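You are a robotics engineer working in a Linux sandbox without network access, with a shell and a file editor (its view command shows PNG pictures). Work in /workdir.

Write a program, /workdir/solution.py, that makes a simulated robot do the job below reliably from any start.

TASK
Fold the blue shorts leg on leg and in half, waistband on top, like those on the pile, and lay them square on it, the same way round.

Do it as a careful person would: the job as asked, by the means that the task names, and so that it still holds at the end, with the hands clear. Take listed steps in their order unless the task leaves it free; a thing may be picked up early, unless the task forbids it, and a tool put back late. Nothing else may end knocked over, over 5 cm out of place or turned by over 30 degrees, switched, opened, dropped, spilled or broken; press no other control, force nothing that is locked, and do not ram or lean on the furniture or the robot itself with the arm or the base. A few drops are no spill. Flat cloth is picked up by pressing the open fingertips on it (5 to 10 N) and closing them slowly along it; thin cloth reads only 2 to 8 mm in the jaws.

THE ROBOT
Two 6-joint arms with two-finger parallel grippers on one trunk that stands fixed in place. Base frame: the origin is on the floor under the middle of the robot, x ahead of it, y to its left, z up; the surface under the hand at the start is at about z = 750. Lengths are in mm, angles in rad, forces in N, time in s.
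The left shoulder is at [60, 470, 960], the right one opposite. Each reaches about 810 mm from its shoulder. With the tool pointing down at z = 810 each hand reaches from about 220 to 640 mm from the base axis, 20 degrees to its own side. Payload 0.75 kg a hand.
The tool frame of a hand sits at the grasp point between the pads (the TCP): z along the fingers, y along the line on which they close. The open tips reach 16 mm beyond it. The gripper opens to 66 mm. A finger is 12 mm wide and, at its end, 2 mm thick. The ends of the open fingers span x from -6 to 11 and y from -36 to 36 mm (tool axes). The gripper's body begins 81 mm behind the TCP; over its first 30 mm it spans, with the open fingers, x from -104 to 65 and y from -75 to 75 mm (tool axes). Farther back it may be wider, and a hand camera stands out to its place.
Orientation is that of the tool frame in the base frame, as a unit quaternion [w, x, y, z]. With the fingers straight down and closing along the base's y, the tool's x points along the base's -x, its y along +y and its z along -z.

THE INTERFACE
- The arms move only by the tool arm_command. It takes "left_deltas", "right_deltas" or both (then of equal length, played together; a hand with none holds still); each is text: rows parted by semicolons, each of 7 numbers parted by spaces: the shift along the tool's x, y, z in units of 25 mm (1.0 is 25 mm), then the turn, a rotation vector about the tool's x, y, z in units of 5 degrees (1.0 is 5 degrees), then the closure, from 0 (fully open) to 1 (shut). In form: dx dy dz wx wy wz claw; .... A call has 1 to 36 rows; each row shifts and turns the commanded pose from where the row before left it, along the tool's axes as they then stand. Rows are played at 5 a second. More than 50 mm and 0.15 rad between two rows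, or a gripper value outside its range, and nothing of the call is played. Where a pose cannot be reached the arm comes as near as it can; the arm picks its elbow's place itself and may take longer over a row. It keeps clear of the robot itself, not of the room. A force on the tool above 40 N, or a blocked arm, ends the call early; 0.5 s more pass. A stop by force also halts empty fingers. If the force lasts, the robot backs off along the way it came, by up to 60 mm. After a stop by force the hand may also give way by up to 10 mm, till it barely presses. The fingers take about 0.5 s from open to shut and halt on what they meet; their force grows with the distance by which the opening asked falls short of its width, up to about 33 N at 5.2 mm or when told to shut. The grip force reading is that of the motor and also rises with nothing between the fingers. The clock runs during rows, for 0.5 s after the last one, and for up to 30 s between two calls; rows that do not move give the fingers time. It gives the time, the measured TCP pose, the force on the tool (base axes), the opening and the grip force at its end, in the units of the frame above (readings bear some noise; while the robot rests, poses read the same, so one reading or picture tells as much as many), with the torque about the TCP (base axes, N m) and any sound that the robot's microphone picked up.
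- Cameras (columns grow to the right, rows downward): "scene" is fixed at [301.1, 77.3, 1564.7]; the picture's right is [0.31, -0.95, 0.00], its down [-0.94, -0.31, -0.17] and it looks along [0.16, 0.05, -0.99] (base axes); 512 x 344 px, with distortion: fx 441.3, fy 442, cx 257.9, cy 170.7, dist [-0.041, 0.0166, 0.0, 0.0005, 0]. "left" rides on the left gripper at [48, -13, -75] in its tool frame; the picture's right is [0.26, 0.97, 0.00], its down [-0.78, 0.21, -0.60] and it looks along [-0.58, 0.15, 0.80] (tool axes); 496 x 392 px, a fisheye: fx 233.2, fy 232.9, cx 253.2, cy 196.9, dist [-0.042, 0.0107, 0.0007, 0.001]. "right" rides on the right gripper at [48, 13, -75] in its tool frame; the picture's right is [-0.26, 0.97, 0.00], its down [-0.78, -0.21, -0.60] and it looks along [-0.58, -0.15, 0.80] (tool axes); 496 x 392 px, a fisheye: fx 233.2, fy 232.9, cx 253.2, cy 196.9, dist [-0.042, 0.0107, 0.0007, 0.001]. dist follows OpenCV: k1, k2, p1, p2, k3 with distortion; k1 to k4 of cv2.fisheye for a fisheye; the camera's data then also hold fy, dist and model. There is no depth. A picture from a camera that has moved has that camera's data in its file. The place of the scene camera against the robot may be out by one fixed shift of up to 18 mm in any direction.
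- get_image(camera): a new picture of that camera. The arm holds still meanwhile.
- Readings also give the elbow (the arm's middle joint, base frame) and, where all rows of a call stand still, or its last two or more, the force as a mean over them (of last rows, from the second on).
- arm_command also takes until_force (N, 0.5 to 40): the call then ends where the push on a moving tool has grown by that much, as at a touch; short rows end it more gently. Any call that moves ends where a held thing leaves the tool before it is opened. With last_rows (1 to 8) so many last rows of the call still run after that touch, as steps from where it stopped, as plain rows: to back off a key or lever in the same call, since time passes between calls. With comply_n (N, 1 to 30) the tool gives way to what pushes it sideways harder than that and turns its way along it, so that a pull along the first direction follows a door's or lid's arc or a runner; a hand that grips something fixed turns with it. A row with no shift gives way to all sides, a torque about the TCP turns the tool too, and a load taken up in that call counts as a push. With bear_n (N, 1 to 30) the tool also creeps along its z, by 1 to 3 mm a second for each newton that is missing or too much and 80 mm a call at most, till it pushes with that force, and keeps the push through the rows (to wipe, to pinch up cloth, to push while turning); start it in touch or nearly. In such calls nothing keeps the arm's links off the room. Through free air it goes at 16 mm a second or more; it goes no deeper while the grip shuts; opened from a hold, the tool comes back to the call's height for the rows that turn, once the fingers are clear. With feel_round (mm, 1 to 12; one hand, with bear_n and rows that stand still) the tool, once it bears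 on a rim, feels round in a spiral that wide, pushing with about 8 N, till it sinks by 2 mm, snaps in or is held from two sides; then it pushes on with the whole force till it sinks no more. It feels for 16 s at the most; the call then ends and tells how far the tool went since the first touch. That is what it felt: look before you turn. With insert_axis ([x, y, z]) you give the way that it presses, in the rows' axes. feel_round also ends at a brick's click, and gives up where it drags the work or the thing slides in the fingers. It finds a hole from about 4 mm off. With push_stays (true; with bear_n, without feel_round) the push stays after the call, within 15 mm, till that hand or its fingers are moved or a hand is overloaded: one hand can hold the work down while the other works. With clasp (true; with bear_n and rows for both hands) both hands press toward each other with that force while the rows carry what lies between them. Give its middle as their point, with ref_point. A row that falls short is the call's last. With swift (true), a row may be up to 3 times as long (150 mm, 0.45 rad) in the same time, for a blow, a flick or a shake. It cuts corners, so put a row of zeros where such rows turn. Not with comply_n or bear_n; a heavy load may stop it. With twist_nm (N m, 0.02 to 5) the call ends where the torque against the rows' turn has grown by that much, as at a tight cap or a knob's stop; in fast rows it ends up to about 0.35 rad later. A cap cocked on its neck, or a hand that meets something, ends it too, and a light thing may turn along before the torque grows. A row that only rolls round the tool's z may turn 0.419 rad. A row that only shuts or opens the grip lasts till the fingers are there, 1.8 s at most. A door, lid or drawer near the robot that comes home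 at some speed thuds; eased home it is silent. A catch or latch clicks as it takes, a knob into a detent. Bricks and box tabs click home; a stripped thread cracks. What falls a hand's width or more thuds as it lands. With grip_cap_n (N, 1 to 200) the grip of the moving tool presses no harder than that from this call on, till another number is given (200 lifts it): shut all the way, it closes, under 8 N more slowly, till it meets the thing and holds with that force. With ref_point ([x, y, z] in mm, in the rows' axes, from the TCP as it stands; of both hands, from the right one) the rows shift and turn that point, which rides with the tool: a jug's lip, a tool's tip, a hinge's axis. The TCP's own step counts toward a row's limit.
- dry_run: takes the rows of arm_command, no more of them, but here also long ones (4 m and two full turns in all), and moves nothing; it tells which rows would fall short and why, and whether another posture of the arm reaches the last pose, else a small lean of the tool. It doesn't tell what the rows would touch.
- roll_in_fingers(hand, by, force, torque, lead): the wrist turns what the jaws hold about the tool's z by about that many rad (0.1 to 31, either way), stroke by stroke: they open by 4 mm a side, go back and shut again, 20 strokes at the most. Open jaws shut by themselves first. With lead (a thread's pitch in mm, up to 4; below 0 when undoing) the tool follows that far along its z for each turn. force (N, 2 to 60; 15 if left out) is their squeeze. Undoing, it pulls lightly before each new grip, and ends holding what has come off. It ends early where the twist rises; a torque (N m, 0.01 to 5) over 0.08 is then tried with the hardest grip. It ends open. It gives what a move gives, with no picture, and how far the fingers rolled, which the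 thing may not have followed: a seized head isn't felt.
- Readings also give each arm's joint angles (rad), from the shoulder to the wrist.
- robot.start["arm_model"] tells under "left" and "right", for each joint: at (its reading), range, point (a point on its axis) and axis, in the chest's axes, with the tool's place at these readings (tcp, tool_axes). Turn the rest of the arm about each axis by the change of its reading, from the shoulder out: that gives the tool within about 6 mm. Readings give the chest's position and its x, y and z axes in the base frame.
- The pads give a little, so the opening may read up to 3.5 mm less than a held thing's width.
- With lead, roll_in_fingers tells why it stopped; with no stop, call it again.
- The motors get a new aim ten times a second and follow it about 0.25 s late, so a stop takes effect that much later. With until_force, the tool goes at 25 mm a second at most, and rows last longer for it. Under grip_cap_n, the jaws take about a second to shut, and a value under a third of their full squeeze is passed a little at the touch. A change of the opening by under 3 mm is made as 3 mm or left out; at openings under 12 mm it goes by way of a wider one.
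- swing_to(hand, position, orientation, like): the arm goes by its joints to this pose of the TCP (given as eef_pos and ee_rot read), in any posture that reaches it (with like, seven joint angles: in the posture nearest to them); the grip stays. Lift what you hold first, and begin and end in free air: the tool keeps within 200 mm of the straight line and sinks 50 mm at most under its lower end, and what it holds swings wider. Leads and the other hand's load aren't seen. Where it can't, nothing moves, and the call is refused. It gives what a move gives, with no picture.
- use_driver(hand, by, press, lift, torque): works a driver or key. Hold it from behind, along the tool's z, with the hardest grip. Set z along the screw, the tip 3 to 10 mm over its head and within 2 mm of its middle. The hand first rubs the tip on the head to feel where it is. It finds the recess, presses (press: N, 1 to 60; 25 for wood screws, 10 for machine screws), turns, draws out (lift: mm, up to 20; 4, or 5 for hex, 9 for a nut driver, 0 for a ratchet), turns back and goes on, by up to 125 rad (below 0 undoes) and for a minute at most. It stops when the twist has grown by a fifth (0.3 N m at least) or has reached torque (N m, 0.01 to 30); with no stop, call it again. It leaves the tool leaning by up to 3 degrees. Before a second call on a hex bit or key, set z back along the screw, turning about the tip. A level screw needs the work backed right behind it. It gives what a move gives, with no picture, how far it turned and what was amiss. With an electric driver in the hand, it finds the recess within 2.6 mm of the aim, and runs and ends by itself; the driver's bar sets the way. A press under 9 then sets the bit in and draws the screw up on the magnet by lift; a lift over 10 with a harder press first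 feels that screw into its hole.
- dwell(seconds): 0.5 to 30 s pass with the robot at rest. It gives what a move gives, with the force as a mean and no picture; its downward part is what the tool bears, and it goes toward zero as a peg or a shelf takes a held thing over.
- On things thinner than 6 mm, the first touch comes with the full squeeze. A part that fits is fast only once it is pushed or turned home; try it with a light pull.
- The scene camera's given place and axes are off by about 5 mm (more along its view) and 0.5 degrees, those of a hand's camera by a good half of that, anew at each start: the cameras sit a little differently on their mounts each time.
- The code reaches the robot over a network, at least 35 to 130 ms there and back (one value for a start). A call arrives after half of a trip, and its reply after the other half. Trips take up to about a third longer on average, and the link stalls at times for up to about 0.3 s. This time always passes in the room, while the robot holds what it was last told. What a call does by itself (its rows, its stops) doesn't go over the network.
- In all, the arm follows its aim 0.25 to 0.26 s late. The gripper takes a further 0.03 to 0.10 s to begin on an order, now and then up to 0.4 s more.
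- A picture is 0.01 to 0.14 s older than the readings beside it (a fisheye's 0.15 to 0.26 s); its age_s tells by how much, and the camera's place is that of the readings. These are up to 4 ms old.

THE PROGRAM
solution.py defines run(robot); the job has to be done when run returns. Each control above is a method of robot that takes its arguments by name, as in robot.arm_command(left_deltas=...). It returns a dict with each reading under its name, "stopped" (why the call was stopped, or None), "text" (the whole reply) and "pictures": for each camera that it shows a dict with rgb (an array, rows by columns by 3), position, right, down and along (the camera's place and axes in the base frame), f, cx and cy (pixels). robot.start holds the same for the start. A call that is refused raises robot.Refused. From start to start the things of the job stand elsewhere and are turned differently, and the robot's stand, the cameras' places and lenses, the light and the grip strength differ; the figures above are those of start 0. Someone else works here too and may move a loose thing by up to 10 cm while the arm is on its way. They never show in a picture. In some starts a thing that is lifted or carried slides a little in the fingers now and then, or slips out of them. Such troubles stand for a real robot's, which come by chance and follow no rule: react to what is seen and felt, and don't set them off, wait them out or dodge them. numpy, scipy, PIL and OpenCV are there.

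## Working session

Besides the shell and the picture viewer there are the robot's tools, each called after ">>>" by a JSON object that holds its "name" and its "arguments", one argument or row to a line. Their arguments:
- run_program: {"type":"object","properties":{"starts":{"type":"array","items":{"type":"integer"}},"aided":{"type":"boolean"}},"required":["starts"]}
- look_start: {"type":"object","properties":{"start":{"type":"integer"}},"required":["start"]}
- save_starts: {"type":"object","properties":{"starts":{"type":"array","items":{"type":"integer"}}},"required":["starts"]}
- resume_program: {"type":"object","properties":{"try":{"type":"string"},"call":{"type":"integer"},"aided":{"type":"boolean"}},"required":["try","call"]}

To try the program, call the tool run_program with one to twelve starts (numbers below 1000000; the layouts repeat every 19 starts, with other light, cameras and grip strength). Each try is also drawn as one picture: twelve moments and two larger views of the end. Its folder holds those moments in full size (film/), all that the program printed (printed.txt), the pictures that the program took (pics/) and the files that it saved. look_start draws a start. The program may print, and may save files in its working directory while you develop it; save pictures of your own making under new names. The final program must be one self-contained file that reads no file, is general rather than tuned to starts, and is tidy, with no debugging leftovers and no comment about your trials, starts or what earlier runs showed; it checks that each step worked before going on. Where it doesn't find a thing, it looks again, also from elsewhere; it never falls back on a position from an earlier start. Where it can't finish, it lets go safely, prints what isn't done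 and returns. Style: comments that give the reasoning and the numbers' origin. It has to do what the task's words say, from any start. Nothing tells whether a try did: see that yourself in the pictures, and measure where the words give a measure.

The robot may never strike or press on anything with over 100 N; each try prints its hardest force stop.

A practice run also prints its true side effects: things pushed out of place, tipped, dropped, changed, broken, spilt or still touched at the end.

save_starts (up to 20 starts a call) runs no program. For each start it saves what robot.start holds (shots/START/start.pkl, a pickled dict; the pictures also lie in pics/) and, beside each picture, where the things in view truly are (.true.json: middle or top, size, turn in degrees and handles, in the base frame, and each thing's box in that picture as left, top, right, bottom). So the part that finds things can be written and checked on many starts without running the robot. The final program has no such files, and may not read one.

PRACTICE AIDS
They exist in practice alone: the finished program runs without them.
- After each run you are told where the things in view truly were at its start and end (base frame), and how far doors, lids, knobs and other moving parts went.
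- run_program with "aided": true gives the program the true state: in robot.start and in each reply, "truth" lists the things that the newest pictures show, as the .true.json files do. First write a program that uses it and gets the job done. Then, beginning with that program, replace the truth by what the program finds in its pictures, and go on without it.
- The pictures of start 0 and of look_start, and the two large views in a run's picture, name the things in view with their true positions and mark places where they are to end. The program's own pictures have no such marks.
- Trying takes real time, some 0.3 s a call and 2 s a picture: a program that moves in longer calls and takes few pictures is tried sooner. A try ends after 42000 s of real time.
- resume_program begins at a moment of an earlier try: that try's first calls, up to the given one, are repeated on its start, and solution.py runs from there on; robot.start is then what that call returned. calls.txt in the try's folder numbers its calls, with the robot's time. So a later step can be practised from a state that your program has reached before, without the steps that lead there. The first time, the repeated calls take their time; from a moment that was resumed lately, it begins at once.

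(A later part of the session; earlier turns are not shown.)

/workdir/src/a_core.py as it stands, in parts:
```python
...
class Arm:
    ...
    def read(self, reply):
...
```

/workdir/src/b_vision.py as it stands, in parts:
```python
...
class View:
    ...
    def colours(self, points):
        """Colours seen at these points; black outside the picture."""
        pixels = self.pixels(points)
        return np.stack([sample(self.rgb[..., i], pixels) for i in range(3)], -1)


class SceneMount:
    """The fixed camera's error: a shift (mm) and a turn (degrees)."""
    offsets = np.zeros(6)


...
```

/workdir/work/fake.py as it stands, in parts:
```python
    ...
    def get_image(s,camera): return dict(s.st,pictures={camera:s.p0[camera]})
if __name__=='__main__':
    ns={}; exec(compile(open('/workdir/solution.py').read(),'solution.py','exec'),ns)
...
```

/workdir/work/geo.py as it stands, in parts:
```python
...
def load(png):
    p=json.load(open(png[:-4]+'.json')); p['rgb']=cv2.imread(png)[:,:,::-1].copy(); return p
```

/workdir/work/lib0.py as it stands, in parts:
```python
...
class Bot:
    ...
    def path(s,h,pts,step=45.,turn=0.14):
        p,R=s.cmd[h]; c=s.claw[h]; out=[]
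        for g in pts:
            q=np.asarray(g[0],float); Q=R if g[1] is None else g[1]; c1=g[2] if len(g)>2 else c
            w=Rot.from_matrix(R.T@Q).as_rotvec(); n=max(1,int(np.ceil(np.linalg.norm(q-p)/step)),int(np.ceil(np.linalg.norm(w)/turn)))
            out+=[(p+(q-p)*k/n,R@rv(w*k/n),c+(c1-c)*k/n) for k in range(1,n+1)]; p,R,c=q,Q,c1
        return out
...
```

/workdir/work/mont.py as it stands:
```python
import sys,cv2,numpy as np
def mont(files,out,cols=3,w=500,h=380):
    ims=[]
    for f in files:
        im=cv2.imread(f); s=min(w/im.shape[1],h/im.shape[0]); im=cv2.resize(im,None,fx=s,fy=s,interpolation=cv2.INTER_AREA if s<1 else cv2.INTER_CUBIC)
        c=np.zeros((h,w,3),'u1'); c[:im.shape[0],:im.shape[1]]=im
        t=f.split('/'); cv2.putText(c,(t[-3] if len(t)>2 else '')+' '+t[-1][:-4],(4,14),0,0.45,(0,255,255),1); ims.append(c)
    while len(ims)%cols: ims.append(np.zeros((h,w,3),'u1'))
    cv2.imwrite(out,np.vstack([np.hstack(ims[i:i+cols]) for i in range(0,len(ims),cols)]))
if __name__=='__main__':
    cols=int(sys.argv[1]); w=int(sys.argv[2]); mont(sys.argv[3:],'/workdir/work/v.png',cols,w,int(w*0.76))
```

>>> {"name": "run_program", "arguments": {
  "starts": [1,9,2,3,7,8,14,15,16,11,10,12],
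  "aided": true
}}

```text
start 1: the program ran to its end; ended at 43 s after 43 calls; force stops 0; side effects: shorts pile was pushed out of place; picture: runs/009_start1/film.png
truly, at the start (base frame, mm): blue shorts middle [494.0, -110.0, 753.0], its own corners (two of the hem, then the upper outer ends) [[304.0, -458.0, 756.0], [213.0, 170.0, 756.0], [705.0, 121.0, 756.0], [761.0, -269.0, 760.0]], the middle of its top edge [733.0, -76.0, 753.0], 100% lying open; folded beige shorts middle [375.0, 459.0, 774.0], turned -92.0 degrees; folded grey shorts middle [367.0, 448.0, 758.0], turned -94.0 degrees
truly, at the end (base frame, mm): blue shorts middle [494.0, -110.0, 753.0], its own corners (two of the hem, then the upper outer ends) [[304.0, -458.0, 756.0], [213.0, 170.0, 756.0], [705.0, 121.0, 756.0], [761.0, -269.0, 760.0]], the middle of its top edge [733.0, -76.0, 753.0], 100% lying open; folded beige shorts middle [361.0, 349.0, 774.0], turned -91.0 degrees; folded grey shorts middle [356.0, 346.0, 758.0], turned -93.0 degrees; iron heat dial middle [313.0, 799.0, 939.0], turned to 0.0 degrees (shut 0.0, open 270.0); iron middle [298.0, 799.0, 936.0], turned 1.0 degrees
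truly, parts that move: iron heat dial turns from 0 (shut) to 270 (open) degrees: 0 at the start, 0 to 0 on the way, 0 at the end

start 9: the program ran to its end; ended at 33 s after 31 calls; force stops 1, the hardest at 40 N; side effects: none; picture: runs/009_start9/film.png
truly, at the start (base frame, mm): blue shorts middle [436.0, 56.0, 753.0], its own corners (two of the hem, then the upper outer ends) [[217.0, -274.0, 756.0], [180.0, 359.0, 757.0], [666.0, 268.0, 757.0], [688.0, -125.0, 760.0]], the middle of its top edge [677.0, 70.0, 753.0], 100% lying open
truly, at the end (base frame, mm): blue shorts middle [436.0, 56.0, 753.0], its own corners (two of the hem, then the upper outer ends) [[217.0, -274.0, 756.0], [180.0, 359.0, 757.0], [666.0, 268.0, 757.0], [688.0, -125.0, 760.0]], the middle of its top edge [677.0, 70.0, 753.0], 100% lying open; folded beige shorts middle [406.0, 584.0, 774.0], turned -87.0 degrees; folded grey shorts middle [400.0, 572.0, 758.0], turned -90.0 degrees
truly, parts that move: iron heat dial turns from 0 (shut) to 270 (open) degrees: 0 at the start, 0 to 0 on the way, 0 at the end

start 2: the program ran to its end; ended at 125 s after 103 calls; force stops 0; side effects: shorts is still touched; picture: runs/009_start2/film.png
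truly, at the start (base frame, mm): blue shorts middle [462.0, 64.0, 753.0], its own corners (two of the hem, then the upper outer ends) [[215.0, -246.0, 756.0], [233.0, 388.0, 756.0], [709.0, 256.0, 757.0], [698.0, -137.0, 760.0]], the middle of its top edge [704.0, 57.0, 753.0], 100% lying open; folded beige shorts middle [424.0, 645.0, 774.0], turned -88.0 degrees; folded grey shorts middle [417.0, 631.0, 758.0], turned -91.0 degrees
truly, at the end (base frame, mm): blue shorts middle [296.0, 606.0, 776.0], its own corners (two of the hem, then the upper outer ends) [[230.0, 433.0, 751.0], [264.0, 445.0, 778.0], [396.0, 491.0, 751.0], [393.0, 482.0, 772.0]], the middle of its top edge [474.0, 613.0, 783.0], 28% lying open; folded grey shorts middle [436.0, 693.0, 758.0], turned -112.0 degrees; folded beige shorts middle [480.0, 719.0, 774.0], turned -137.0 degrees; iron heat dial middle [315.0, 991.0, 939.0], turned to 0.0 degrees (shut 0.0, open 270.0); iron middle [300.0, 991.0, 936.0], turned 0.0 degrees
truly, parts that move: iron heat dial turns from 0 (shut) to 270 (open) degrees: 0 at the start, 0 to 0 on the way, 0 at the end

start 3: the program ran to its end; ended at 141 s after 103 calls; force stops 0; side effects: none; picture: runs/009_start3/film.png
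truly, at the start (base frame, mm): blue shorts middle [498.0, 135.0, 753.0], its own corners (two of the hem, then the upper outer ends) [[277.0, -194.0, 756.0], [244.0, 439.0, 756.0], [729.0, 346.0, 757.0], [749.0, -47.0, 760.0]], the middle of its top edge [739.0, 147.0, 753.0], 100% lying open; folded beige shorts middle [504.0, 669.0, 774.0], turned -72.0 degrees; folded grey shorts middle [497.0, 667.0, 758.0], turned -74.0 degrees
truly, at the end (base frame, mm): blue shorts middle [287.0, 600.0, 755.0], its own corners (two of the hem, then the upper outer ends) [[203.0, 533.0, 619.0], [301.0, 535.0, 751.0], [332.0, 453.0, 751.0], [215.0, 461.0, 764.0]], the middle of its top edge [401.0, 516.0, 791.0], 25% lying open; folded beige shorts middle [515.0, 705.0, 774.0], turned -95.0 degrees; folded grey shorts middle [507.0, 700.0, 758.0], turned -98.0 degrees; iron heat dial middle [365.0, 991.0, 939.0], turned to 0.0 degrees (shut 0.0, open 270.0); iron middle [350.0, 991.0, 936.0], turned 0.0 degrees
truly, parts that move: iron heat dial turns from 0 (shut) to 270 (open) degrees: 0 at the start, 0 to 0 on the way, 0 at the end

start 7: the program ran to its end; ended at 126 s after 103 calls; force stops 0; side effects: shorts is still touched; picture: runs/009_start7/film.png
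truly, at the start (base frame, mm): blue shorts middle [452.0, 56.0, 753.0], its own corners (two of the hem, then the upper outer ends) [[226.0, -270.0, 756.0], [203.0, 364.0, 756.0], [686.0, 263.0, 756.0], [700.0, -130.0, 760.0]], the middle of its top edge [694.0, 65.0, 753.0], 100% lying open
truly, at the end (base frame, mm): blue shorts middle [270.0, 479.0, 776.0], its own corners (two of the hem, then the upper outer ends) [[191.0, 293.0, 751.0], [433.0, 440.0, 769.0], [374.0, 402.0, 756.0], [295.0, 333.0, 777.0]], the middle of its top edge [398.0, 474.0, 828.0], 31% lying open; folded beige shorts middle [403.0, 601.0, 774.0], turned -67.0 degrees; folded grey shorts middle [392.0, 602.0, 758.0], turned -69.0 degrees; iron heat dial middle [315.0, 941.0, 939.0], turned to 0.0 degrees (shut 0.0, open 270.0); iron middle [300.0, 941.0, 936.0], turned 0.0 degrees
truly, parts that move: iron heat dial turns from 0 (shut) to 270 (open) degrees: 0 at the start, 0 to 0 on the way, 0 at the end

start 8: the program ran to its end; ended at 133 s after 102 calls; force stops 0; side effects: none; picture: runs/009_start8/film.png
truly, at the start (base frame, mm): blue shorts middle [431.0, 17.0, 753.0], its own corners (two of the hem, then the upper outer ends) [[192.0, -299.0, 756.0], [194.0, 335.0, 756.0], [673.0, 215.0, 756.0], [671.0, -179.0, 760.0]], the middle of its top edge [673.0, 16.0, 753.0], 100% lying open
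truly, at the end (base frame, mm): blue shorts middle [446.0, 6.0, 769.0], its own corners (two of the hem, then the upper outer ends) [[474.0, -69.0, 762.0], [219.0, -103.0, 752.0], [583.0, 150.0, 754.0], [586.0, -100.0, 769.0]], the middle of its top edge [650.0, 80.0, 760.0], 36% lying open; folded beige shorts middle [365.0, 584.0, 774.0], turned -82.0 degrees; folded grey shorts middle [361.0, 575.0, 758.0], turned -85.0 degrees; iron heat dial middle [315.0, 941.0, 939.0], turned to 0.0 degrees (shut 0.0, open 270.0); iron middle [300.0, 941.0, 936.0], turned 0.0 degrees
truly, parts that move: iron heat dial turns from 0 (shut) to 270 (open) degrees: 0 at the start, 0 to 0 on the way, 0 at the end

start 14: the program ran to its end; ended at 133 s after 103 calls; force stops 0; side effects: shorts is still touched; picture: runs/009_start14/film.png
truly, at the start (base frame, mm): blue shorts middle [449.0, -97.0, 753.0], its own corners (two of the hem, then the upper outer ends) [[230.0, -428.0, 756.0], [193.0, 205.0, 756.0], [678.0, 115.0, 757.0], [701.0, -277.0, 760.0]], the middle of its top edge [690.0, -83.0, 753.0], 100% lying open
truly, at the end (base frame, mm): blue shorts middle [304.0, 450.0, 787.0], its own corners (two of the hem, then the upper outer ends) [[220.0, 267.0, 753.0], [282.0, 267.0, 763.0], [416.0, 337.0, 785.0], [425.0, 357.0, 814.0]], the middle of its top edge [438.0, 440.0, 783.0], 29% lying open; folded beige shorts middle [396.0, 483.0, 774.0], turned -101.0 degrees; folded grey shorts middle [391.0, 480.0, 758.0], turned -103.0 degrees; iron heat dial middle [315.0, 791.0, 939.0], turned to 0.0 degrees (shut 0.0, open 270.0); iron middle [300.0, 791.0, 936.0], turned 0.0 degrees
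truly, parts that move: iron heat dial turns from 0 (shut) to 270 (open) degrees: 0 at the start, 0 to 0 on the way, 0 at the end

start 15: the program ran to its end; ended at 130 s after 104 calls; force stops 0; side effects: none; picture: runs/009_start15/film.png
truly, at the start (base frame, mm): blue shorts middle [432.0, 2.0, 753.0], its own corners (two of the hem, then the upper outer ends) [[207.0, -324.0, 756.0], [182.0, 310.0, 756.0], [666.0, 209.0, 757.0], [680.0, -184.0, 760.0]], the middle of its top edge [674.0, 11.0, 753.0], 100% lying open
truly, at the end (base frame, mm): blue shorts middle [481.0, -3.0, 769.0], its own corners (two of the hem, then the upper outer ends) [[419.0, -83.0, 751.0], [456.0, -140.0, 765.0], [587.0, -78.0, 751.0], [549.0, -131.0, 759.0]], the middle of its top edge [677.0, 13.0, 778.0], 26% lying open; folded beige shorts middle [426.0, 557.0, 774.0], turned -69.0 degrees; folded grey shorts middle [417.0, 557.0, 758.0], turned -72.0 degrees; iron heat dial middle [315.0, 891.0, 939.0], turned to 0.0 degrees (shut 0.0, open 270.0); iron middle [300.0, 891.0, 936.0], turned 0.0 degrees
truly, parts that move: iron heat dial turns from 0 (shut) to 270 (open) degrees: 0 at the start, 0 to 0 on the way, 0 at the end

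start 16: the program ran to its end; ended at 136 s after 102 calls; force stops 0; side effects: shorts is still touched; picture: runs/009_start16/film.png
truly, at the start (base frame, mm): blue shorts middle [469.0, -14.0, 753.0], its own corners (two of the hem, then the upper outer ends) [[232.0, -332.0, 756.0], [230.0, 302.0, 757.0], [710.0, 185.0, 757.0], [711.0, -208.0, 760.0]], the middle of its top edge [711.0, -13.0, 753.0], 100% lying open; folded beige shorts middle [421.0, 560.0, 774.0], turned -86.0 degrees
truly, at the end (base frame, mm): blue shorts middle [293.0, 526.0, 780.0], its own corners (two of the hem, then the upper outer ends) [[152.0, 338.0, 752.0], [425.0, 398.0, 772.0], [365.0, 413.0, 786.0], [351.0, 387.0, 788.0]], the middle of its top edge [458.0, 534.0, 825.0], 32% lying open; folded beige shorts middle [422.0, 561.0, 774.0], turned -87.0 degrees; folded grey shorts middle [415.0, 549.0, 758.0], turned -89.0 degrees; iron heat dial middle [315.0, 891.0, 939.0], turned to 0.0 degrees (shut 0.0, open 270.0); iron middle [300.0, 891.0, 936.0], turned 0.0 degrees
truly, parts that move: iron heat dial turns from 0 (shut) to 270 (open) degrees: 0 at the start, 0 to 0 on the way, 0 at the end

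start 11: the program ran to its end; ended at 136 s after 101 calls; force stops 0; side effects: shorts is still touched; picture: runs/009_start11/film.png
truly, at the start (base frame, mm): blue shorts middle [448.0, -65.0, 753.0], its own corners (two of the hem, then the upper outer ends) [[227.0, -394.0, 756.0], [194.0, 239.0, 756.0], [679.0, 146.0, 757.0], [699.0, -247.0, 760.0]], the middle of its top edge [689.0, -53.0, 753.0], 100% lying open; folded beige shorts middle [400.0, 443.0, 774.0], turned -109.0 degrees; folded grey shorts middle [400.0, 445.0, 758.0], turned -111.0 degrees
truly, at the end (base frame, mm): blue shorts middle [320.0, 433.0, 789.0], its own corners (two of the hem, then the upper outer ends) [[227.0, 247.0, 752.0], [250.0, 269.0, 779.0], [422.0, 331.0, 783.0], [443.0, 328.0, 818.0]], the middle of its top edge [519.0, 499.0, 796.0], 31% lying open; folded beige shorts middle [400.0, 443.0, 774.0], turned -109.0 degrees; folded grey shorts middle [400.0, 445.0, 758.0], turned -111.0 degrees; iron heat dial middle [315.0, 791.0, 939.0], turned to 0.0 degrees (shut 0.0, open 270.0); iron middle [300.0, 791.0, 936.0], turned 0.0 degrees
truly, parts that move: iron heat dial turns from 0 (shut) to 270 (open) degrees: 0 at the start, 0 to 0 on the way, 0 at the end

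start 10: the program ran to its end; ended at 124 s after 101 calls; force stops 0; side effects: shorts is still touched; picture: runs/009_start10/film.png
truly, at the start (base frame, mm): blue shorts middle [448.0, 85.0, 753.0], its own corners (two of the hem, then the upper outer ends) [[227.0, -244.0, 756.0], [194.0, 389.0, 756.0], [679.0, 296.0, 757.0], [699.0, -97.0, 760.0]], the middle of its top edge [689.0, 97.0, 753.0], 100% lying open; folded beige shorts middle [427.0, 616.0, 774.0], turned -90.0 degrees; folded grey shorts middle [419.0, 603.0, 758.0], turned -92.0 degrees
truly, at the end (base frame, mm): blue shorts middle [299.0, 589.0, 774.0], its own corners (two of the hem, then the upper outer ends) [[244.0, 423.0, 752.0], [372.0, 515.0, 759.0], [339.0, 467.0, 751.0], [349.0, 441.0, 761.0]], the middle of its top edge [474.0, 581.0, 784.0], 26% lying open; folded beige shorts middle [472.0, 729.0, 774.0], turned -139.0 degrees; folded grey shorts middle [483.0, 742.0, 758.0], turned -140.0 degrees; iron heat dial middle [315.0, 941.0, 939.0], turned to 0.0 degrees (shut 0.0, open 270.0); iron middle [300.0, 941.0, 936.0], turned 0.0 degrees
truly, parts that move: iron heat dial turns from 0 (shut) to 270 (open) degrees: 0 at the start, 0 to 0 on the way, 0 at the end

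start 12: the program ran to its end; ended at 131 s after 103 calls; force stops 0; side effects: shorts is still touched; picture: runs/009_start12/film.png
truly, at the start (base frame, mm): blue shorts middle [471.0, -11.0, 753.0], its own corners (two of the hem, then the upper outer ends) [[233.0, -328.0, 756.0], [233.0, 306.0, 756.0], [713.0, 187.0, 756.0], [712.0, -206.0, 760.0]], the middle of its top edge [713.0, -11.0, 753.0], 100% lying open
truly, at the end (base frame, mm): blue shorts middle [313.0, 525.0, 790.0], its own corners (two of the hem, then the upper outer ends) [[243.0, 341.0, 756.0], [269.0, 353.0, 772.0], [417.0, 404.0, 784.0], [433.0, 412.0, 802.0]], the middle of its top edge [515.0, 574.0, 785.0], 30% lying open; folded beige shorts middle [376.0, 533.0, 774.0], turned -93.0 degrees; folded grey shorts middle [367.0, 518.0, 758.0], turned -95.0 degrees; iron heat dial middle [315.0, 891.0, 939.0], turned to 0.0 degrees (shut 0.0, open 270.0); iron middle [300.0, 891.0, 936.0], turned 0.0 degrees
truly, parts that move: iron heat dial turns from 0 (shut) to 270 (open) degrees: 0 at the start, 0 to 0 on the way, 0 at the end
```

```bash
cd /workdir; cat > work/ks.py <<'E'
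import sys,glob
sys.path.insert(0,'/workdir/work')
from mont import mont
# ks.py RUN tag_cam[:i],... width starts...   one row per start (or wraps at COLS env)
import os
run=sys.argv[1]; tags=sys.argv[2].split(','); w=int(sys.argv[3]); fs=[]
for s in sys.argv[4:]:
    for t in tags:
        t,_,i=t.partition(':'); l=sorted(glob.glob(f'/workdir/runs/{run}_start{s}/k*_{t}.png')); 
        fs.append(l[min(int(i or 0),len(l)-1)] if l else '/workdir/work/none.png')
mont(fs,'/workdir/work/v.png',int(os.environ.get('COLS',len(tags))),w,int(w*(0.675 if all('scene' in t for t in tags) else 0.79)))
E
python -c "
import cv2,numpy as np; cv2.imwrite('work/none.png',np.zeros((30,40,3),'u1'))"
sed -i "s/t=f.split('\/'); cv2.putText(c,(t\[-3\] if len(t)>2 else '')/t=f.split('\/'); cv2.putText(c,([x for x in t if '_start' in x] or [''])[0]/" work/mont.py
cat runs/009_start1/log.txt runs/009_start9/log.txt | grep -v own; for s in 2 3 7 8 14 15 16 11 10 12; do echo == $s $(head -1 runs/009_start$s/log.txt) $(grep -E "^(shut|top|top2) " runs/009_start$s/log.txt | sed -E 's/ t=[0-9.]+//; s/tip=.*gap=//; s/ sq=/\//; s/shut/s/' | tr '\n' ';'); grep -E "# folded own|STOP" runs/009_start$s/log.txt; done; COLS=4 python work/ks.py 009 folded_scene 400 2 3 7 8 14 15 16 11 10 12
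```

```text
shorts [ 256.3 -146.3    8. ] [0.34, 0.3, 0.29, 0.27, 0.26, 0.28, 0.17]
  # pile beige [375.0, 459.0, 774.0] -92.0
  # pile grey  [367.0, 448.0, 758.0] -94.0
touch t=18.3 l tip=[355. 419. 784.] off=[ 3. -4. 10.] F=[ 1.  2. 12.] gap=65.7 sq=0.1
topslide t=20.1 l tip=[353. 367. 784.] off=[ 3.  3. 10.] F=[-4.  8. 10.] gap=65.0 sq=0.1
  # topslide beige [370.0, 410.0, 774.0] -88.0
  # topslide grey  [363.0, 396.0, 758.0] -91.0
beside t=27.2 l tip=[388. 639. 760.] off=[ 38. -41.  14.] F=[  3. -28.  20.] gap=66.1 sq=0.1
push t=29.6 l tip=[369. 637. 754.] off=[20. -4.  8.] F=[10.  4.  4.] gap=66.1 sq=0.2
push t=32.1 l tip=[358. 611. 754.] off=[11. 10.  8.] F=[3. 9. 4.] gap=65.7 sq=0.1
push t=34.5 l tip=[357. 570. 754.] off=[11.  9.  8.] F=[ 4. 10.  5.] gap=65.7 sq=0.1
  # push grey  [362.0, 385.0, 758.0] -92.0
  # push beige [367.0, 390.0, 774.0] -90.0
push t=37.0 l tip=[356. 528. 755.] off=[12.  6.  8.] F=[4. 9. 2.] gap=65.7 sq=0.1
  # push grey  [356.0, 346.0, 758.0] -93.0
  # push beige [362.0, 350.0, 774.0] -91.0
pushed t=37.0 l tip=[356. 528. 755.] off=[12.  6.  8.] F=[4. 9. 2.] gap=65.7 sq=0.1
  # end beige [361.0, 349.0, 774.0] -91.0
shorts [201.9  43.4   3.3] [0.21, 0.14, 0.26, 0.24, 0.26, 0.31, 0.07]
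  # pile beige [402.0, 630.0, 774.0] -89.0
  # pile grey  [395.0, 616.0, 758.0] -92.0
touch t=16.8 l tip=[384. 590. 781.] off=[ 4. -4. 10.] F=[-4. -1. 19.] gap=66.0 sq=0.0
topslide t=18.6 l tip=[391. 543. 782.] off=[ 9. 10. 11.] F=[ 4.  9. 14.] gap=65.0 sq=0.2
  # topslide beige [406.0, 584.0, 774.0] -87.0
  # topslide grey  [400.0, 572.0, 758.0] -90.0
!! STOPPED 24.1 ['left'] stopped in row 1 (left hand): the force on the tool passed its limit at 40 N (the readings are from after the stop); the commanded pose is now the measured one
beside t=25.9 l tip=[430. 827. 815.] off=[24.  5. 42.] F=[-11. -19.  29.] gap=66.0 sq=0.0
!! STOPPED 27.3 ['left'] stopped in row 2 (left hand): the force on the tool changed by as much as was asked; the commanded pose now lies on the row's line, as far along as the tool got
pushed t=27.3 l tip=[430. 828. 817.] off=[0. 0. 0.] F=[-7. -6.  2.] gap=66.0 sq=0.0
== 2 (('slide', 60, 150, 50), 50, 28) s r 3.6/33.5;s l 4.4/33.2;top l 4.4/33.7;top r 3.4/33.1;s l 7.3/27.2;s r 4.4/33.1;top2 l 6.9/25.5;top2 r 4.2/33.0;
  # folded own [[247, -130, 754], [230, -66, 751], [679, 111, 751], [682, 103, 769]] neck [622.0, 288.0, 767.0] top 778.0
== 3 (('slide', 60, 150, 60), 50, 28) s r 7.0/5.8;s l 8.2/5.7;top l 7.7/4.2;top r 6.6/5.0;s l 7.0/10.0;s r 4.2/22.1;top2 l 5.3/4.6;top2 r 3.7/19.8;
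  # folded own [[222, -113, 765], [213, -90, 751], [641, 135, 752], [673, 80, 765]] neck [633.0, 269.0, 762.0] top 779.0
== 7 (('slide', 60, 150, 60), 50, 0) s r 4.3/29.9;s l 7.4/3.9;top l 4.3/28.9;top r 4.0/29.4;s l 2.2/26.0;s r 4.3/29.1;top2 l 2.2/25.4;top2 r 4.0/29.0;
  # folded own [[230, -112, 755], [227, -65, 751], [678, 109, 752], [675, 100, 771]] neck [622.0, 287.0, 766.0] top 785.0
== 8 (('slide', 90, 140, 55), 60, 28) s r 7.4/4.5;s l 8.7/5.7;top l 7.9/3.3;top r 4.1/28.9;s l 0.0/21.5;s r 4.4/10.2;top2 l 0.0/22.2;top2 r 3.7/29.0;
  # folded own [[234, -130, 766], [214, -103, 752], [576, 155, 752], [667, 53, 777]] neck [634.0, 245.0, 762.0] top 795.0
== 14 (('slide', 40, 150, 70), 55, 28) s r 8.8/4.0;s l 6.6/4.8;top l 6.3/4.1;top r 5.2/22.5;s l 8.0/2.7;s r 5.2/17.5;top2 l 3.5/20.2;top2 r 4.9/17.3;
  # folded own [[226, -119, 754], [218, -54, 751], [672, 107, 751], [670, 96, 768]] neck [620.0, 284.0, 767.0] top 777.0
== 15 (('carry', 110), 55, 28) s r 7.8/26.5;s r 5.3/18.1;s l 4.5/29.1;top l 4.2/29.3;top r 5.0/17.4;s l 0.0/22.7;s r 7.6/9.9;top2 l 0.0/23.1;top2 r 5.9/5.2;
  # folded own [[218, -81, 758], [251, -96, 751], [640, 179, 751], [671, 110, 758]] neck [606.0, 292.0, 773.0] top 794.0
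== 16 (('carry', 90), 55, 0) s r 3.2/33.2;s r 3.8/24.8;s l 8.1/7.6;top l 7.5/6.2;top r 3.6/24.7;s l 7.2/18.7;s r 7.9/3.5;top2 l 6.2/16.8;top2 r 3.8/26.2;
  # folded own [[238, -127, 752], [211, -91, 751], [650, 112, 751], [671, 108, 759]] neck [613.0, 291.0, 766.0] top 779.0
== 11 (('slide', 110, 160, 65), 60, 0) s r 6.6/3.4;s l 7.5/6.2;top l 6.5/4.7;top r 4.1/23.6;s l 8.5/7.6;s r 4.8/21.9;top2 l 2.2/22.5;top2 r 4.6/20.9;
  # folded own [[226, -116, 752], [232, -67, 751], [676, 124, 752], [671, 94, 759]] neck [618.0, 282.0, 770.0] top 773.0
== 10 (('slide', 40, 130, 55), 50, 28) s r 3.7/32.8;s l 4.4/27.4;top l 4.4/27.5;top r 3.7/32.9;s l 5.9/29.7;s r 3.7/33.2;top2 l 5.5/28.8;top2 r 3.7/32.8;
  # folded own [[251, -131, 756], [233, -63, 751], [683, 116, 752], [688, 98, 759]] neck [628.0, 285.0, 769.0] top 780.0
== 12 (('slide', 30, 200, 60), 50, 28) s r 3.6/25.5;s l 7.2/7.5;top l 7.2/7.4;top r 3.6/25.6;s l 7.2/14.4;s r 7.2/8.8;top2 l 6.8/12.4;top2 r 6.8/6.9;
  # folded own [[247, -135, 758], [238, -108, 751], [657, 130, 751], [683, 84, 771]] neck [635.0, 271.0, 763.0] top 779.0
```

View /workdir/work/v.png

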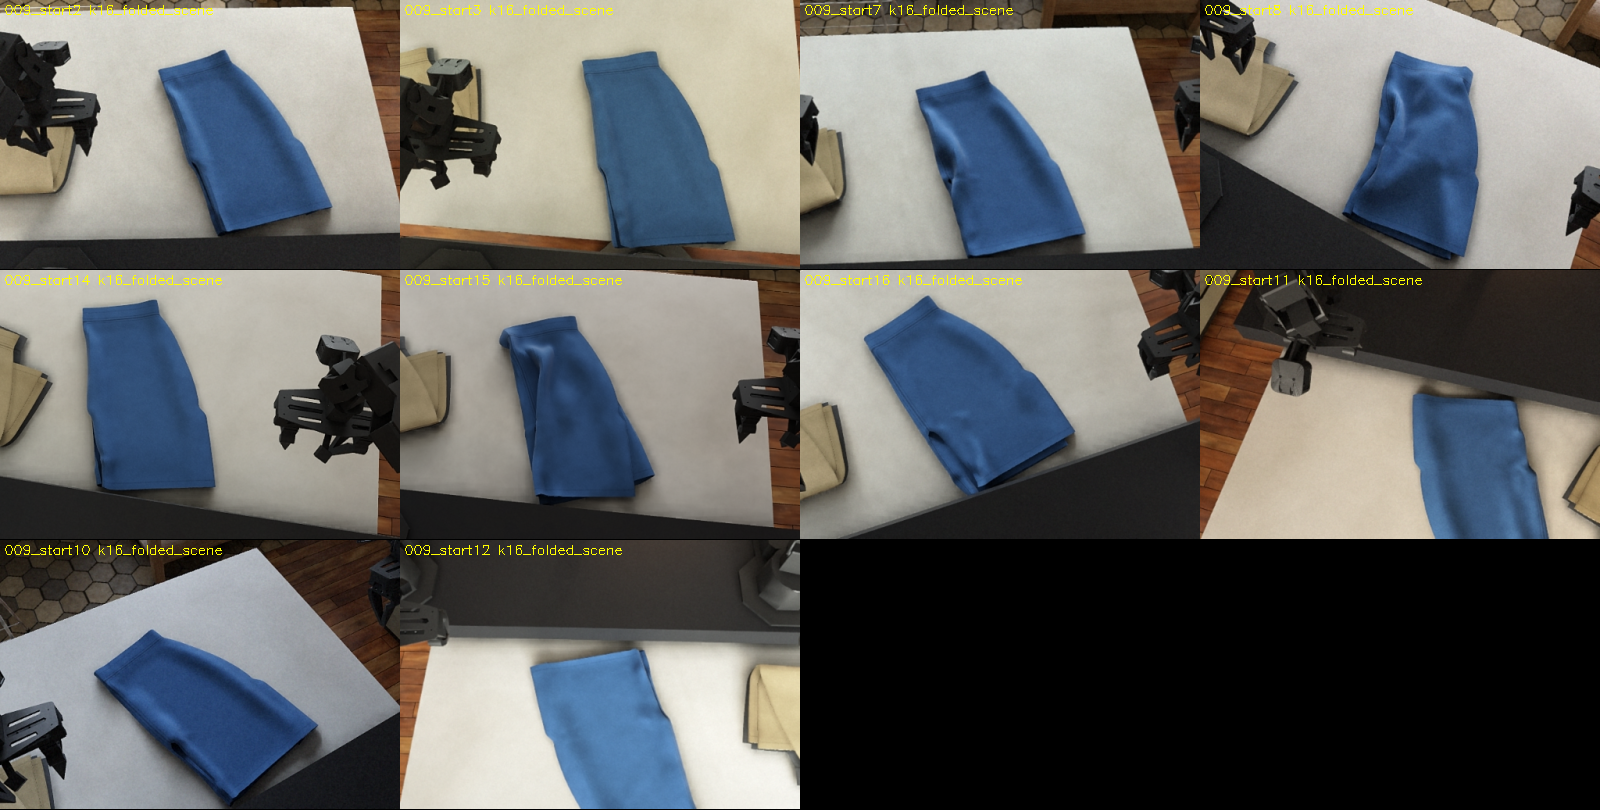

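```bash
cd /workdir; for s in 2 3 7 14 16 11 10 12; do echo == $s; grep -E "^piece|# laid own" runs/009_start$s/log.txt; done; python work/ks.py 009 gripped_scene,top2_scene,mid2_scene,laid_scene,drag_scene:1 320 2 3 7 14 16 10
```

```text
== 2
piece [172.  171.2  13.1] 225 267
  # laid own [[444, -82, 751], [464, -60, 775], [561, 47, 752], [578, 44, 773]] neck [570.0, 239.0, 765.0] top 812.0
== 3
piece [175.5 198.6   7.5] 131 259
  # laid own [[450, -88, 751], [510, 140, 751], [613, 133, 751], [569, 29, 761]] neck [570.0, 221.0, 787.0] top 802.0
== 7
piece [166.4 189.7  11.3] 129 283
  # laid own [[471, -98, 751], [544, 239, 751], [608, 130, 751], [572, -4, 776]] neck [579.0, 189.0, 796.0] top 797.0
== 14
piece [165.7 188.8  11.1] 163 260
  # laid own [[425, -106, 751], [474, -89, 763], [565, 26, 752], [578, 40, 784]] neck [570.0, 226.0, 754.0] top 803.0
== 16
piece [166.8 173.7  14.6] 167 269
  # laid own [[443, -86, 752], [544, 161, 751], [564, 103, 758], [567, 36, 758]] neck [566.0, 224.0, 789.0] top 807.0
== 11
piece [165.3 187.6  11.6] 99 208
  # laid own [[425, -99, 751], [436, -82, 785], [530, 43, 751], [571, 27, 773]] neck [567.0, 222.0, 770.0] top 808.0
== 10
piece [171.1 170.5  13.6] 205 267
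  # laid own [[468, -61, 752], [531, 163, 751], [545, 124, 751], [582, 45, 759]] neck [576.0, 238.0, 771.0] top 819.0
== 12
piece [172.8 172.9  10.4] 140 225
  # laid own [[437, -88, 752], [455, -68, 765], [556, 34, 751], [575, 37, 769]] neck [583.0, 229.0, 758.0] top 813.0
```

View /workdir/work/v.png

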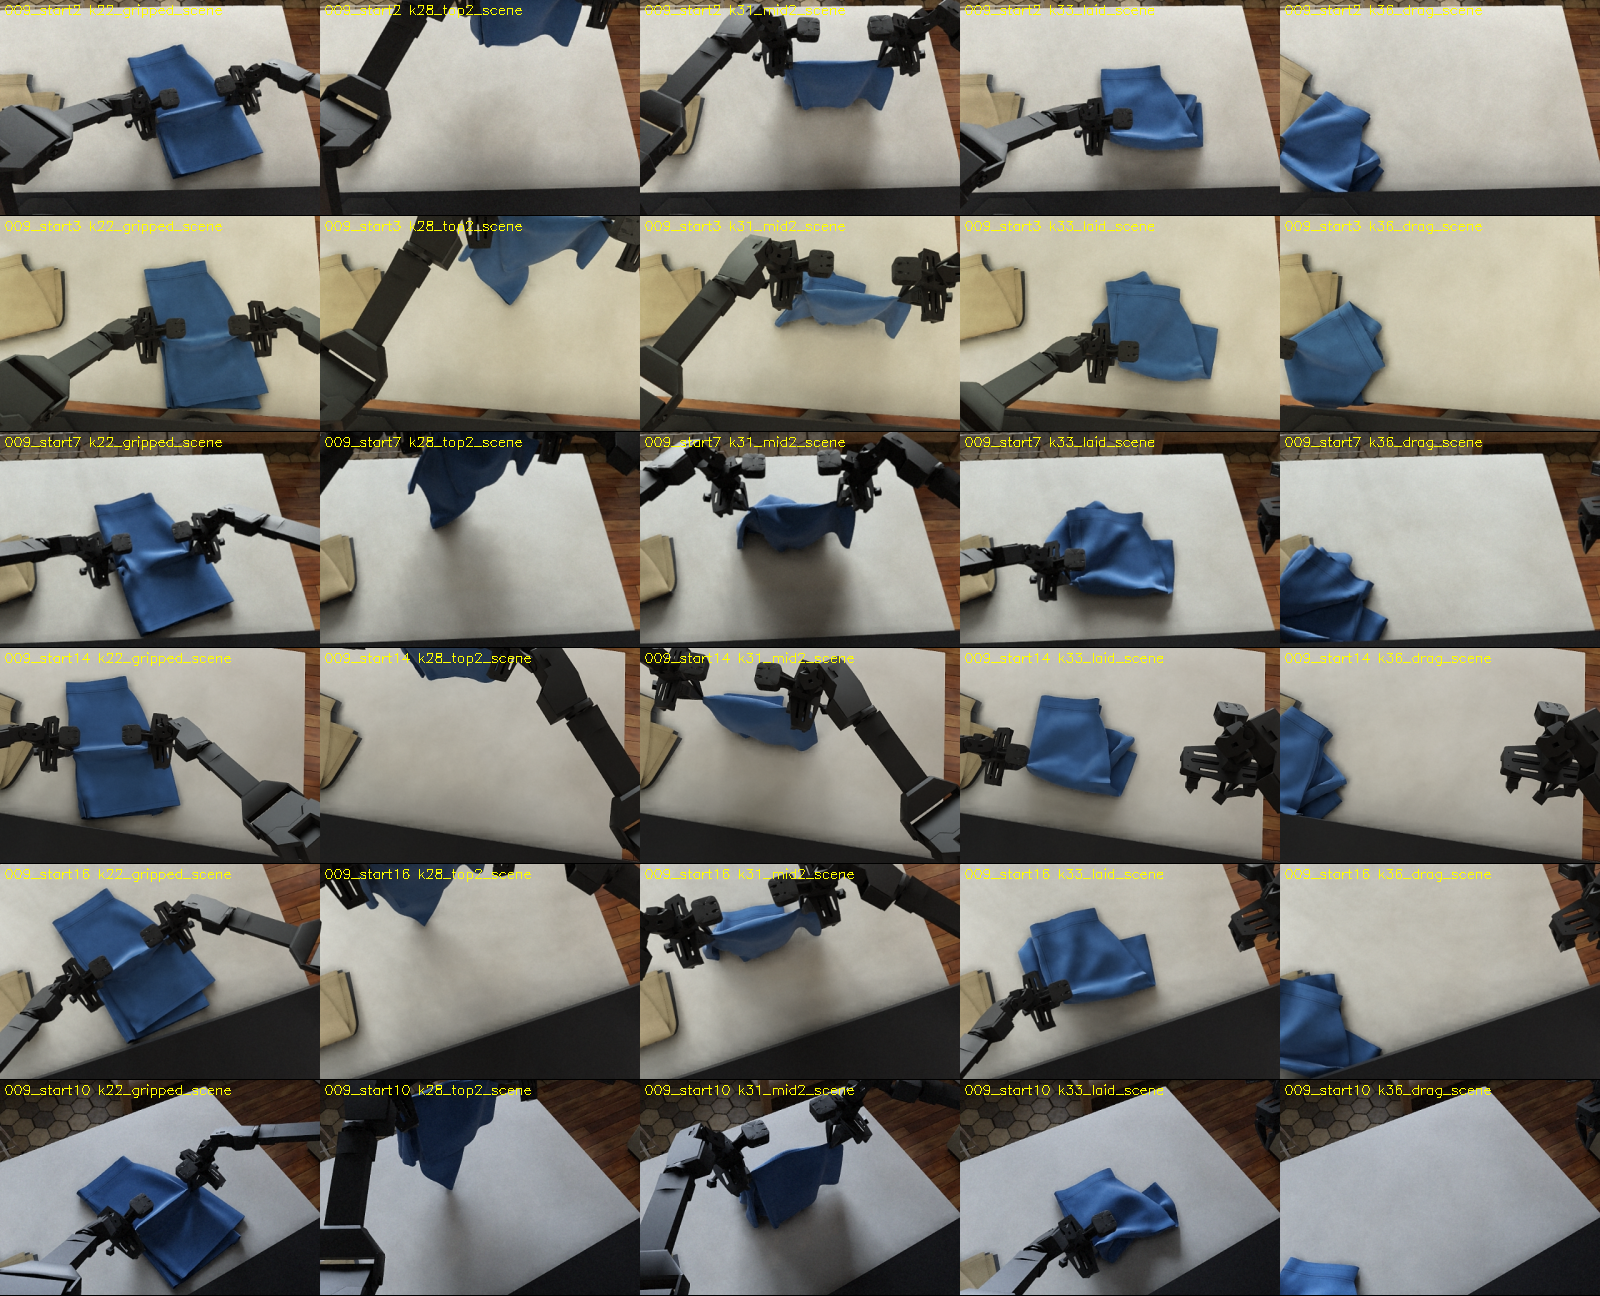

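```bash
cd /workdir; cat > work/kt.py <<'E'
"""kt.py RUN tags res x0,x1,y0,y1,z cols starts... : rectified top views of the k-pictures"""
import sys,glob,pickle,cv2,numpy as np
ns={}; exec(open('/workdir/src/a_core.py').read()+open('/workdir/src/b_vision.py').read(),ns)
def view(f):
    p=pickle.load(open(f[:-4]+'.pkl','rb')); p['rgb']=cv2.imread(f)[...,::-1]; return ns['View'](p,ns['SceneMount']())
def find(run,s,t):
    t,_,i=t.partition(':'); l=sorted(glob.glob(f'/workdir/runs/{run}_start{s}/k*_{t}.png')); return l[min(int(i or 0),len(l)-1)] if l else None
def top(v,x0,x1,y0,y1,z,res):
    X,Y=np.meshgrid(np.arange(x1,x0,-res),np.arange(y1,y0,-res),indexing='ij')
    im=np.ascontiguousarray(np.clip(v.colours(np.stack([X,Y,X*0+z],-1))*(1.0),0,255).astype('u1')[...,::-1])
    for x in range(-1000,1000,100):
        if x0<x<x1: r=int((x1-x)/res); cv2.line(im,(0,r),(8,r),(0,255,255)); cv2.putText(im,str(x),(10,r+4),0,0.35,(0,0,255))
    for y in range(-1000,1000,100):
        if y0<y<y1: c=int((y1-y)/res); cv2.line(im,(c,0),(c,8),(0,255,255)); cv2.putText(im,str(y),(c-10,20),0,0.35,(0,0,255))
    return im
def sheet(ims,cols):
    while len(ims)%cols: ims.append(ims[0]*0)
    cv2.imwrite('/workdir/work/v.png',np.vstack([np.hstack(ims[i:i+cols]) for i in range(0,len(ims),cols)]))
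if __name__=='__main__':
    run,tags,res=sys.argv[1],sys.argv[2].split(','),float(sys.argv[3]); box=list(map(float,sys.argv[4].split(','))); ims=[]
    for s in sys.argv[6:]:
        for t in tags:
            f=find(run,s,t)
            if not f: ims.append(ims[0]*0); continue
            im=top(view(f),*box,res); cv2.putText(im,f'{s} {t}',(30,im.shape[0]-6),0,0.45,(0,255,255)); ims.append(im)
    sheet(ims,int(sys.argv[5]))
E
python work/ks.py 009 gap_right,lift_right,top_right,piece_left 390 2 3 14 10
```

```text
(no output)
```

View /workdir/work/v.png

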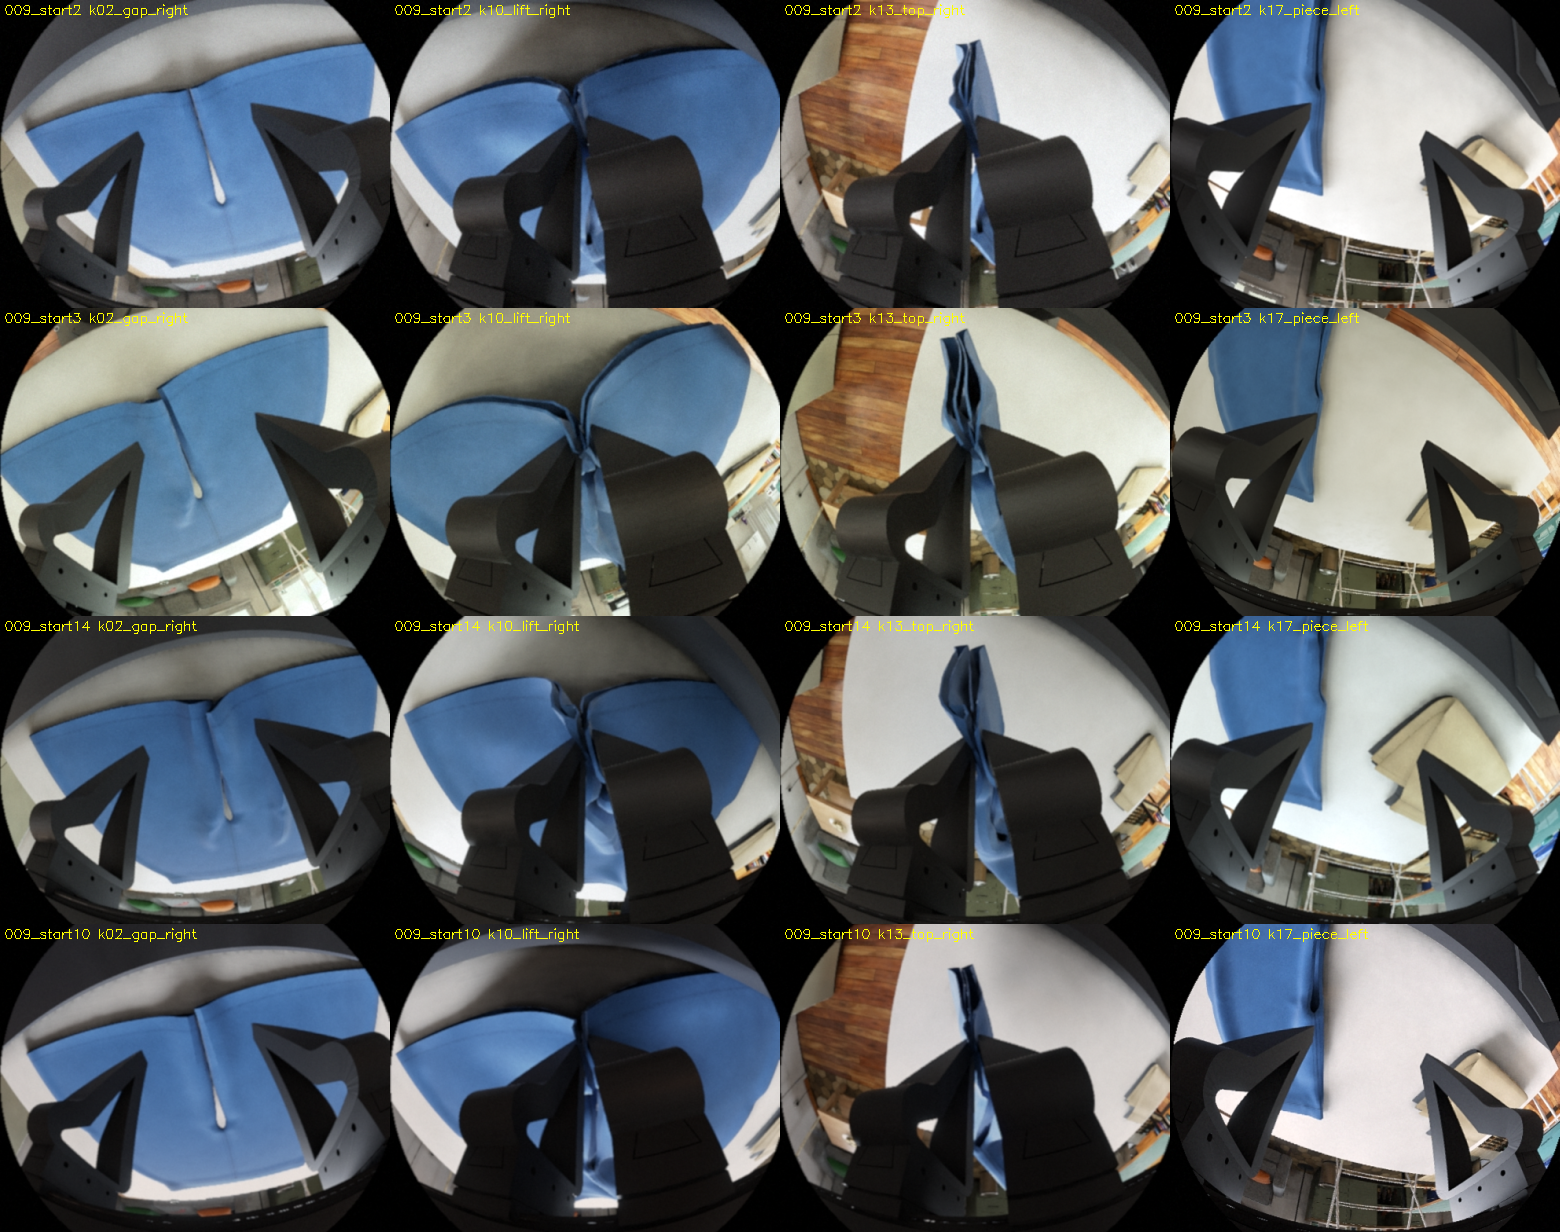

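```bash
cd /workdir; for s in 2 3 14 10 11 12; do echo == $s; grep -E "# (H|top|mid|down|folded) own" runs/009_start$s/log.txt | sed 's/  # //; s/, /,/g; s/\.0//g'; done; python work/kt.py 009 folded_scene,piece_right 1.4 120,720,-200,340,757 4 2 3 14 10
```

```text
== 2
H own [[197,-176,761],[212,321,763],[701,257,756],[690,-139,759]] neck [704,57,753] top 776
top own [[316,-205,792],[295,-169,793],[711,78,874],[725,51,882]] neck [688,83,1064] top 1064
mid own [[276,-171,753],[250,-108,751],[663,136,762],[688,100,775]] neck [653,156,958] top 958
down own [[247,-130,754],[230,-66,751],[679,112,751],[681,104,769]] neck [636,240,811] top 814
folded own [[247,-130,754],[230,-66,751],[679,111,751],[682,103,769]] neck [622,288,767] top 778
== 3
H own [[244,-102,764],[225,359,764],[719,346,755],[734,-49,760]] neck [739,148,753] top 778
top own [[302,-228,834],[274,-191,829],[688,70,850],[714,31,872]] neck [694,85,1046] top 1076
mid own [[246,-155,754],[213,-97,754],[641,135,751],[676,82,767]] neck [654,159,938] top 963
down own [[221,-111,766],[213,-90,751],[641,135,752],[672,84,765]] neck [632,251,798] top 811
folded own [[222,-113,765],[213,-90,751],[641,135,752],[673,80,765]] neck [633,269,762] top 779
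== 14
H own [[195,-336,762],[174,121,763],[668,116,756],[685,-280,760]] neck [690,-83,753] top 778
top own [[295,-212,808],[284,-175,808],[695,84,861],[715,38,868]] neck [693,76,1056] top 1060
mid own [[252,-154,753],[235,-91,752],[669,124,753],[677,93,763]] neck [657,151,950] top 950
down own [[226,-119,755],[218,-54,751],[672,108,752],[669,97,770]] neck [631,240,801] top 804
folded own [[226,-119,754],[218,-54,751],[672,107,751],[670,96,768]] neck [620,284,767] top 777
== 10
H own [[200,-171,761],[176,320,763],[669,296,756],[689,-99,759]] neck [689,97,753] top 781
top own [[331,-222,792],[312,-186,790],[719,73,874],[737,33,881]] neck [696,78,1064] top 1064
mid own [[284,-176,755],[251,-98,752],[674,134,767],[696,93,776]] neck [660,153,961] top 961
down own [[251,-130,757],[234,-64,751],[682,118,752],[688,100,759]] neck [640,241,809] top 811
folded own [[251,-131,756],[233,-63,751],[683,116,752],[688,98,759]] neck [628,285,769] top 780
== 11
H own [[192,-302,758],[180,162,752],[673,146,756],[684,-250,760]] neck [690,-53,753] top 777
top own [[304,-226,817],[304,-186,796],[699,91,872],[711,43,869]] neck [694,78,1059] top 1069
mid own [[256,-163,752],[240,-88,753],[667,143,761],[678,87,766]] neck [654,150,953] top 953
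down own [[225,-114,752],[232,-67,751],[675,125,752],[671,94,759]] neck [628,240,805] top 805
folded own [[226,-116,752],[232,-67,751],[676,124,752],[671,94,759]] neck [618,282,770] top 773
== 12
H own [[212,-254,764],[215,241,759],[706,189,755],[704,-207,759]] neck [713,-11,753] top 774
top own [[318,-216,792],[297,-182,793],[707,78,860],[729,34,880]] neck [691,84,1055] top 1058
mid own [[267,-162,752],[247,-110,751],[657,133,751],[692,83,778]] neck [655,157,949] top 952
down own [[247,-134,759],[238,-108,751],[656,130,751],[683,88,771]] neck [632,248,805] top 807
folded own [[247,-135,758],[238,-108,751],[657,130,751],[683,84,771]] neck [635,271,763] top 779
```

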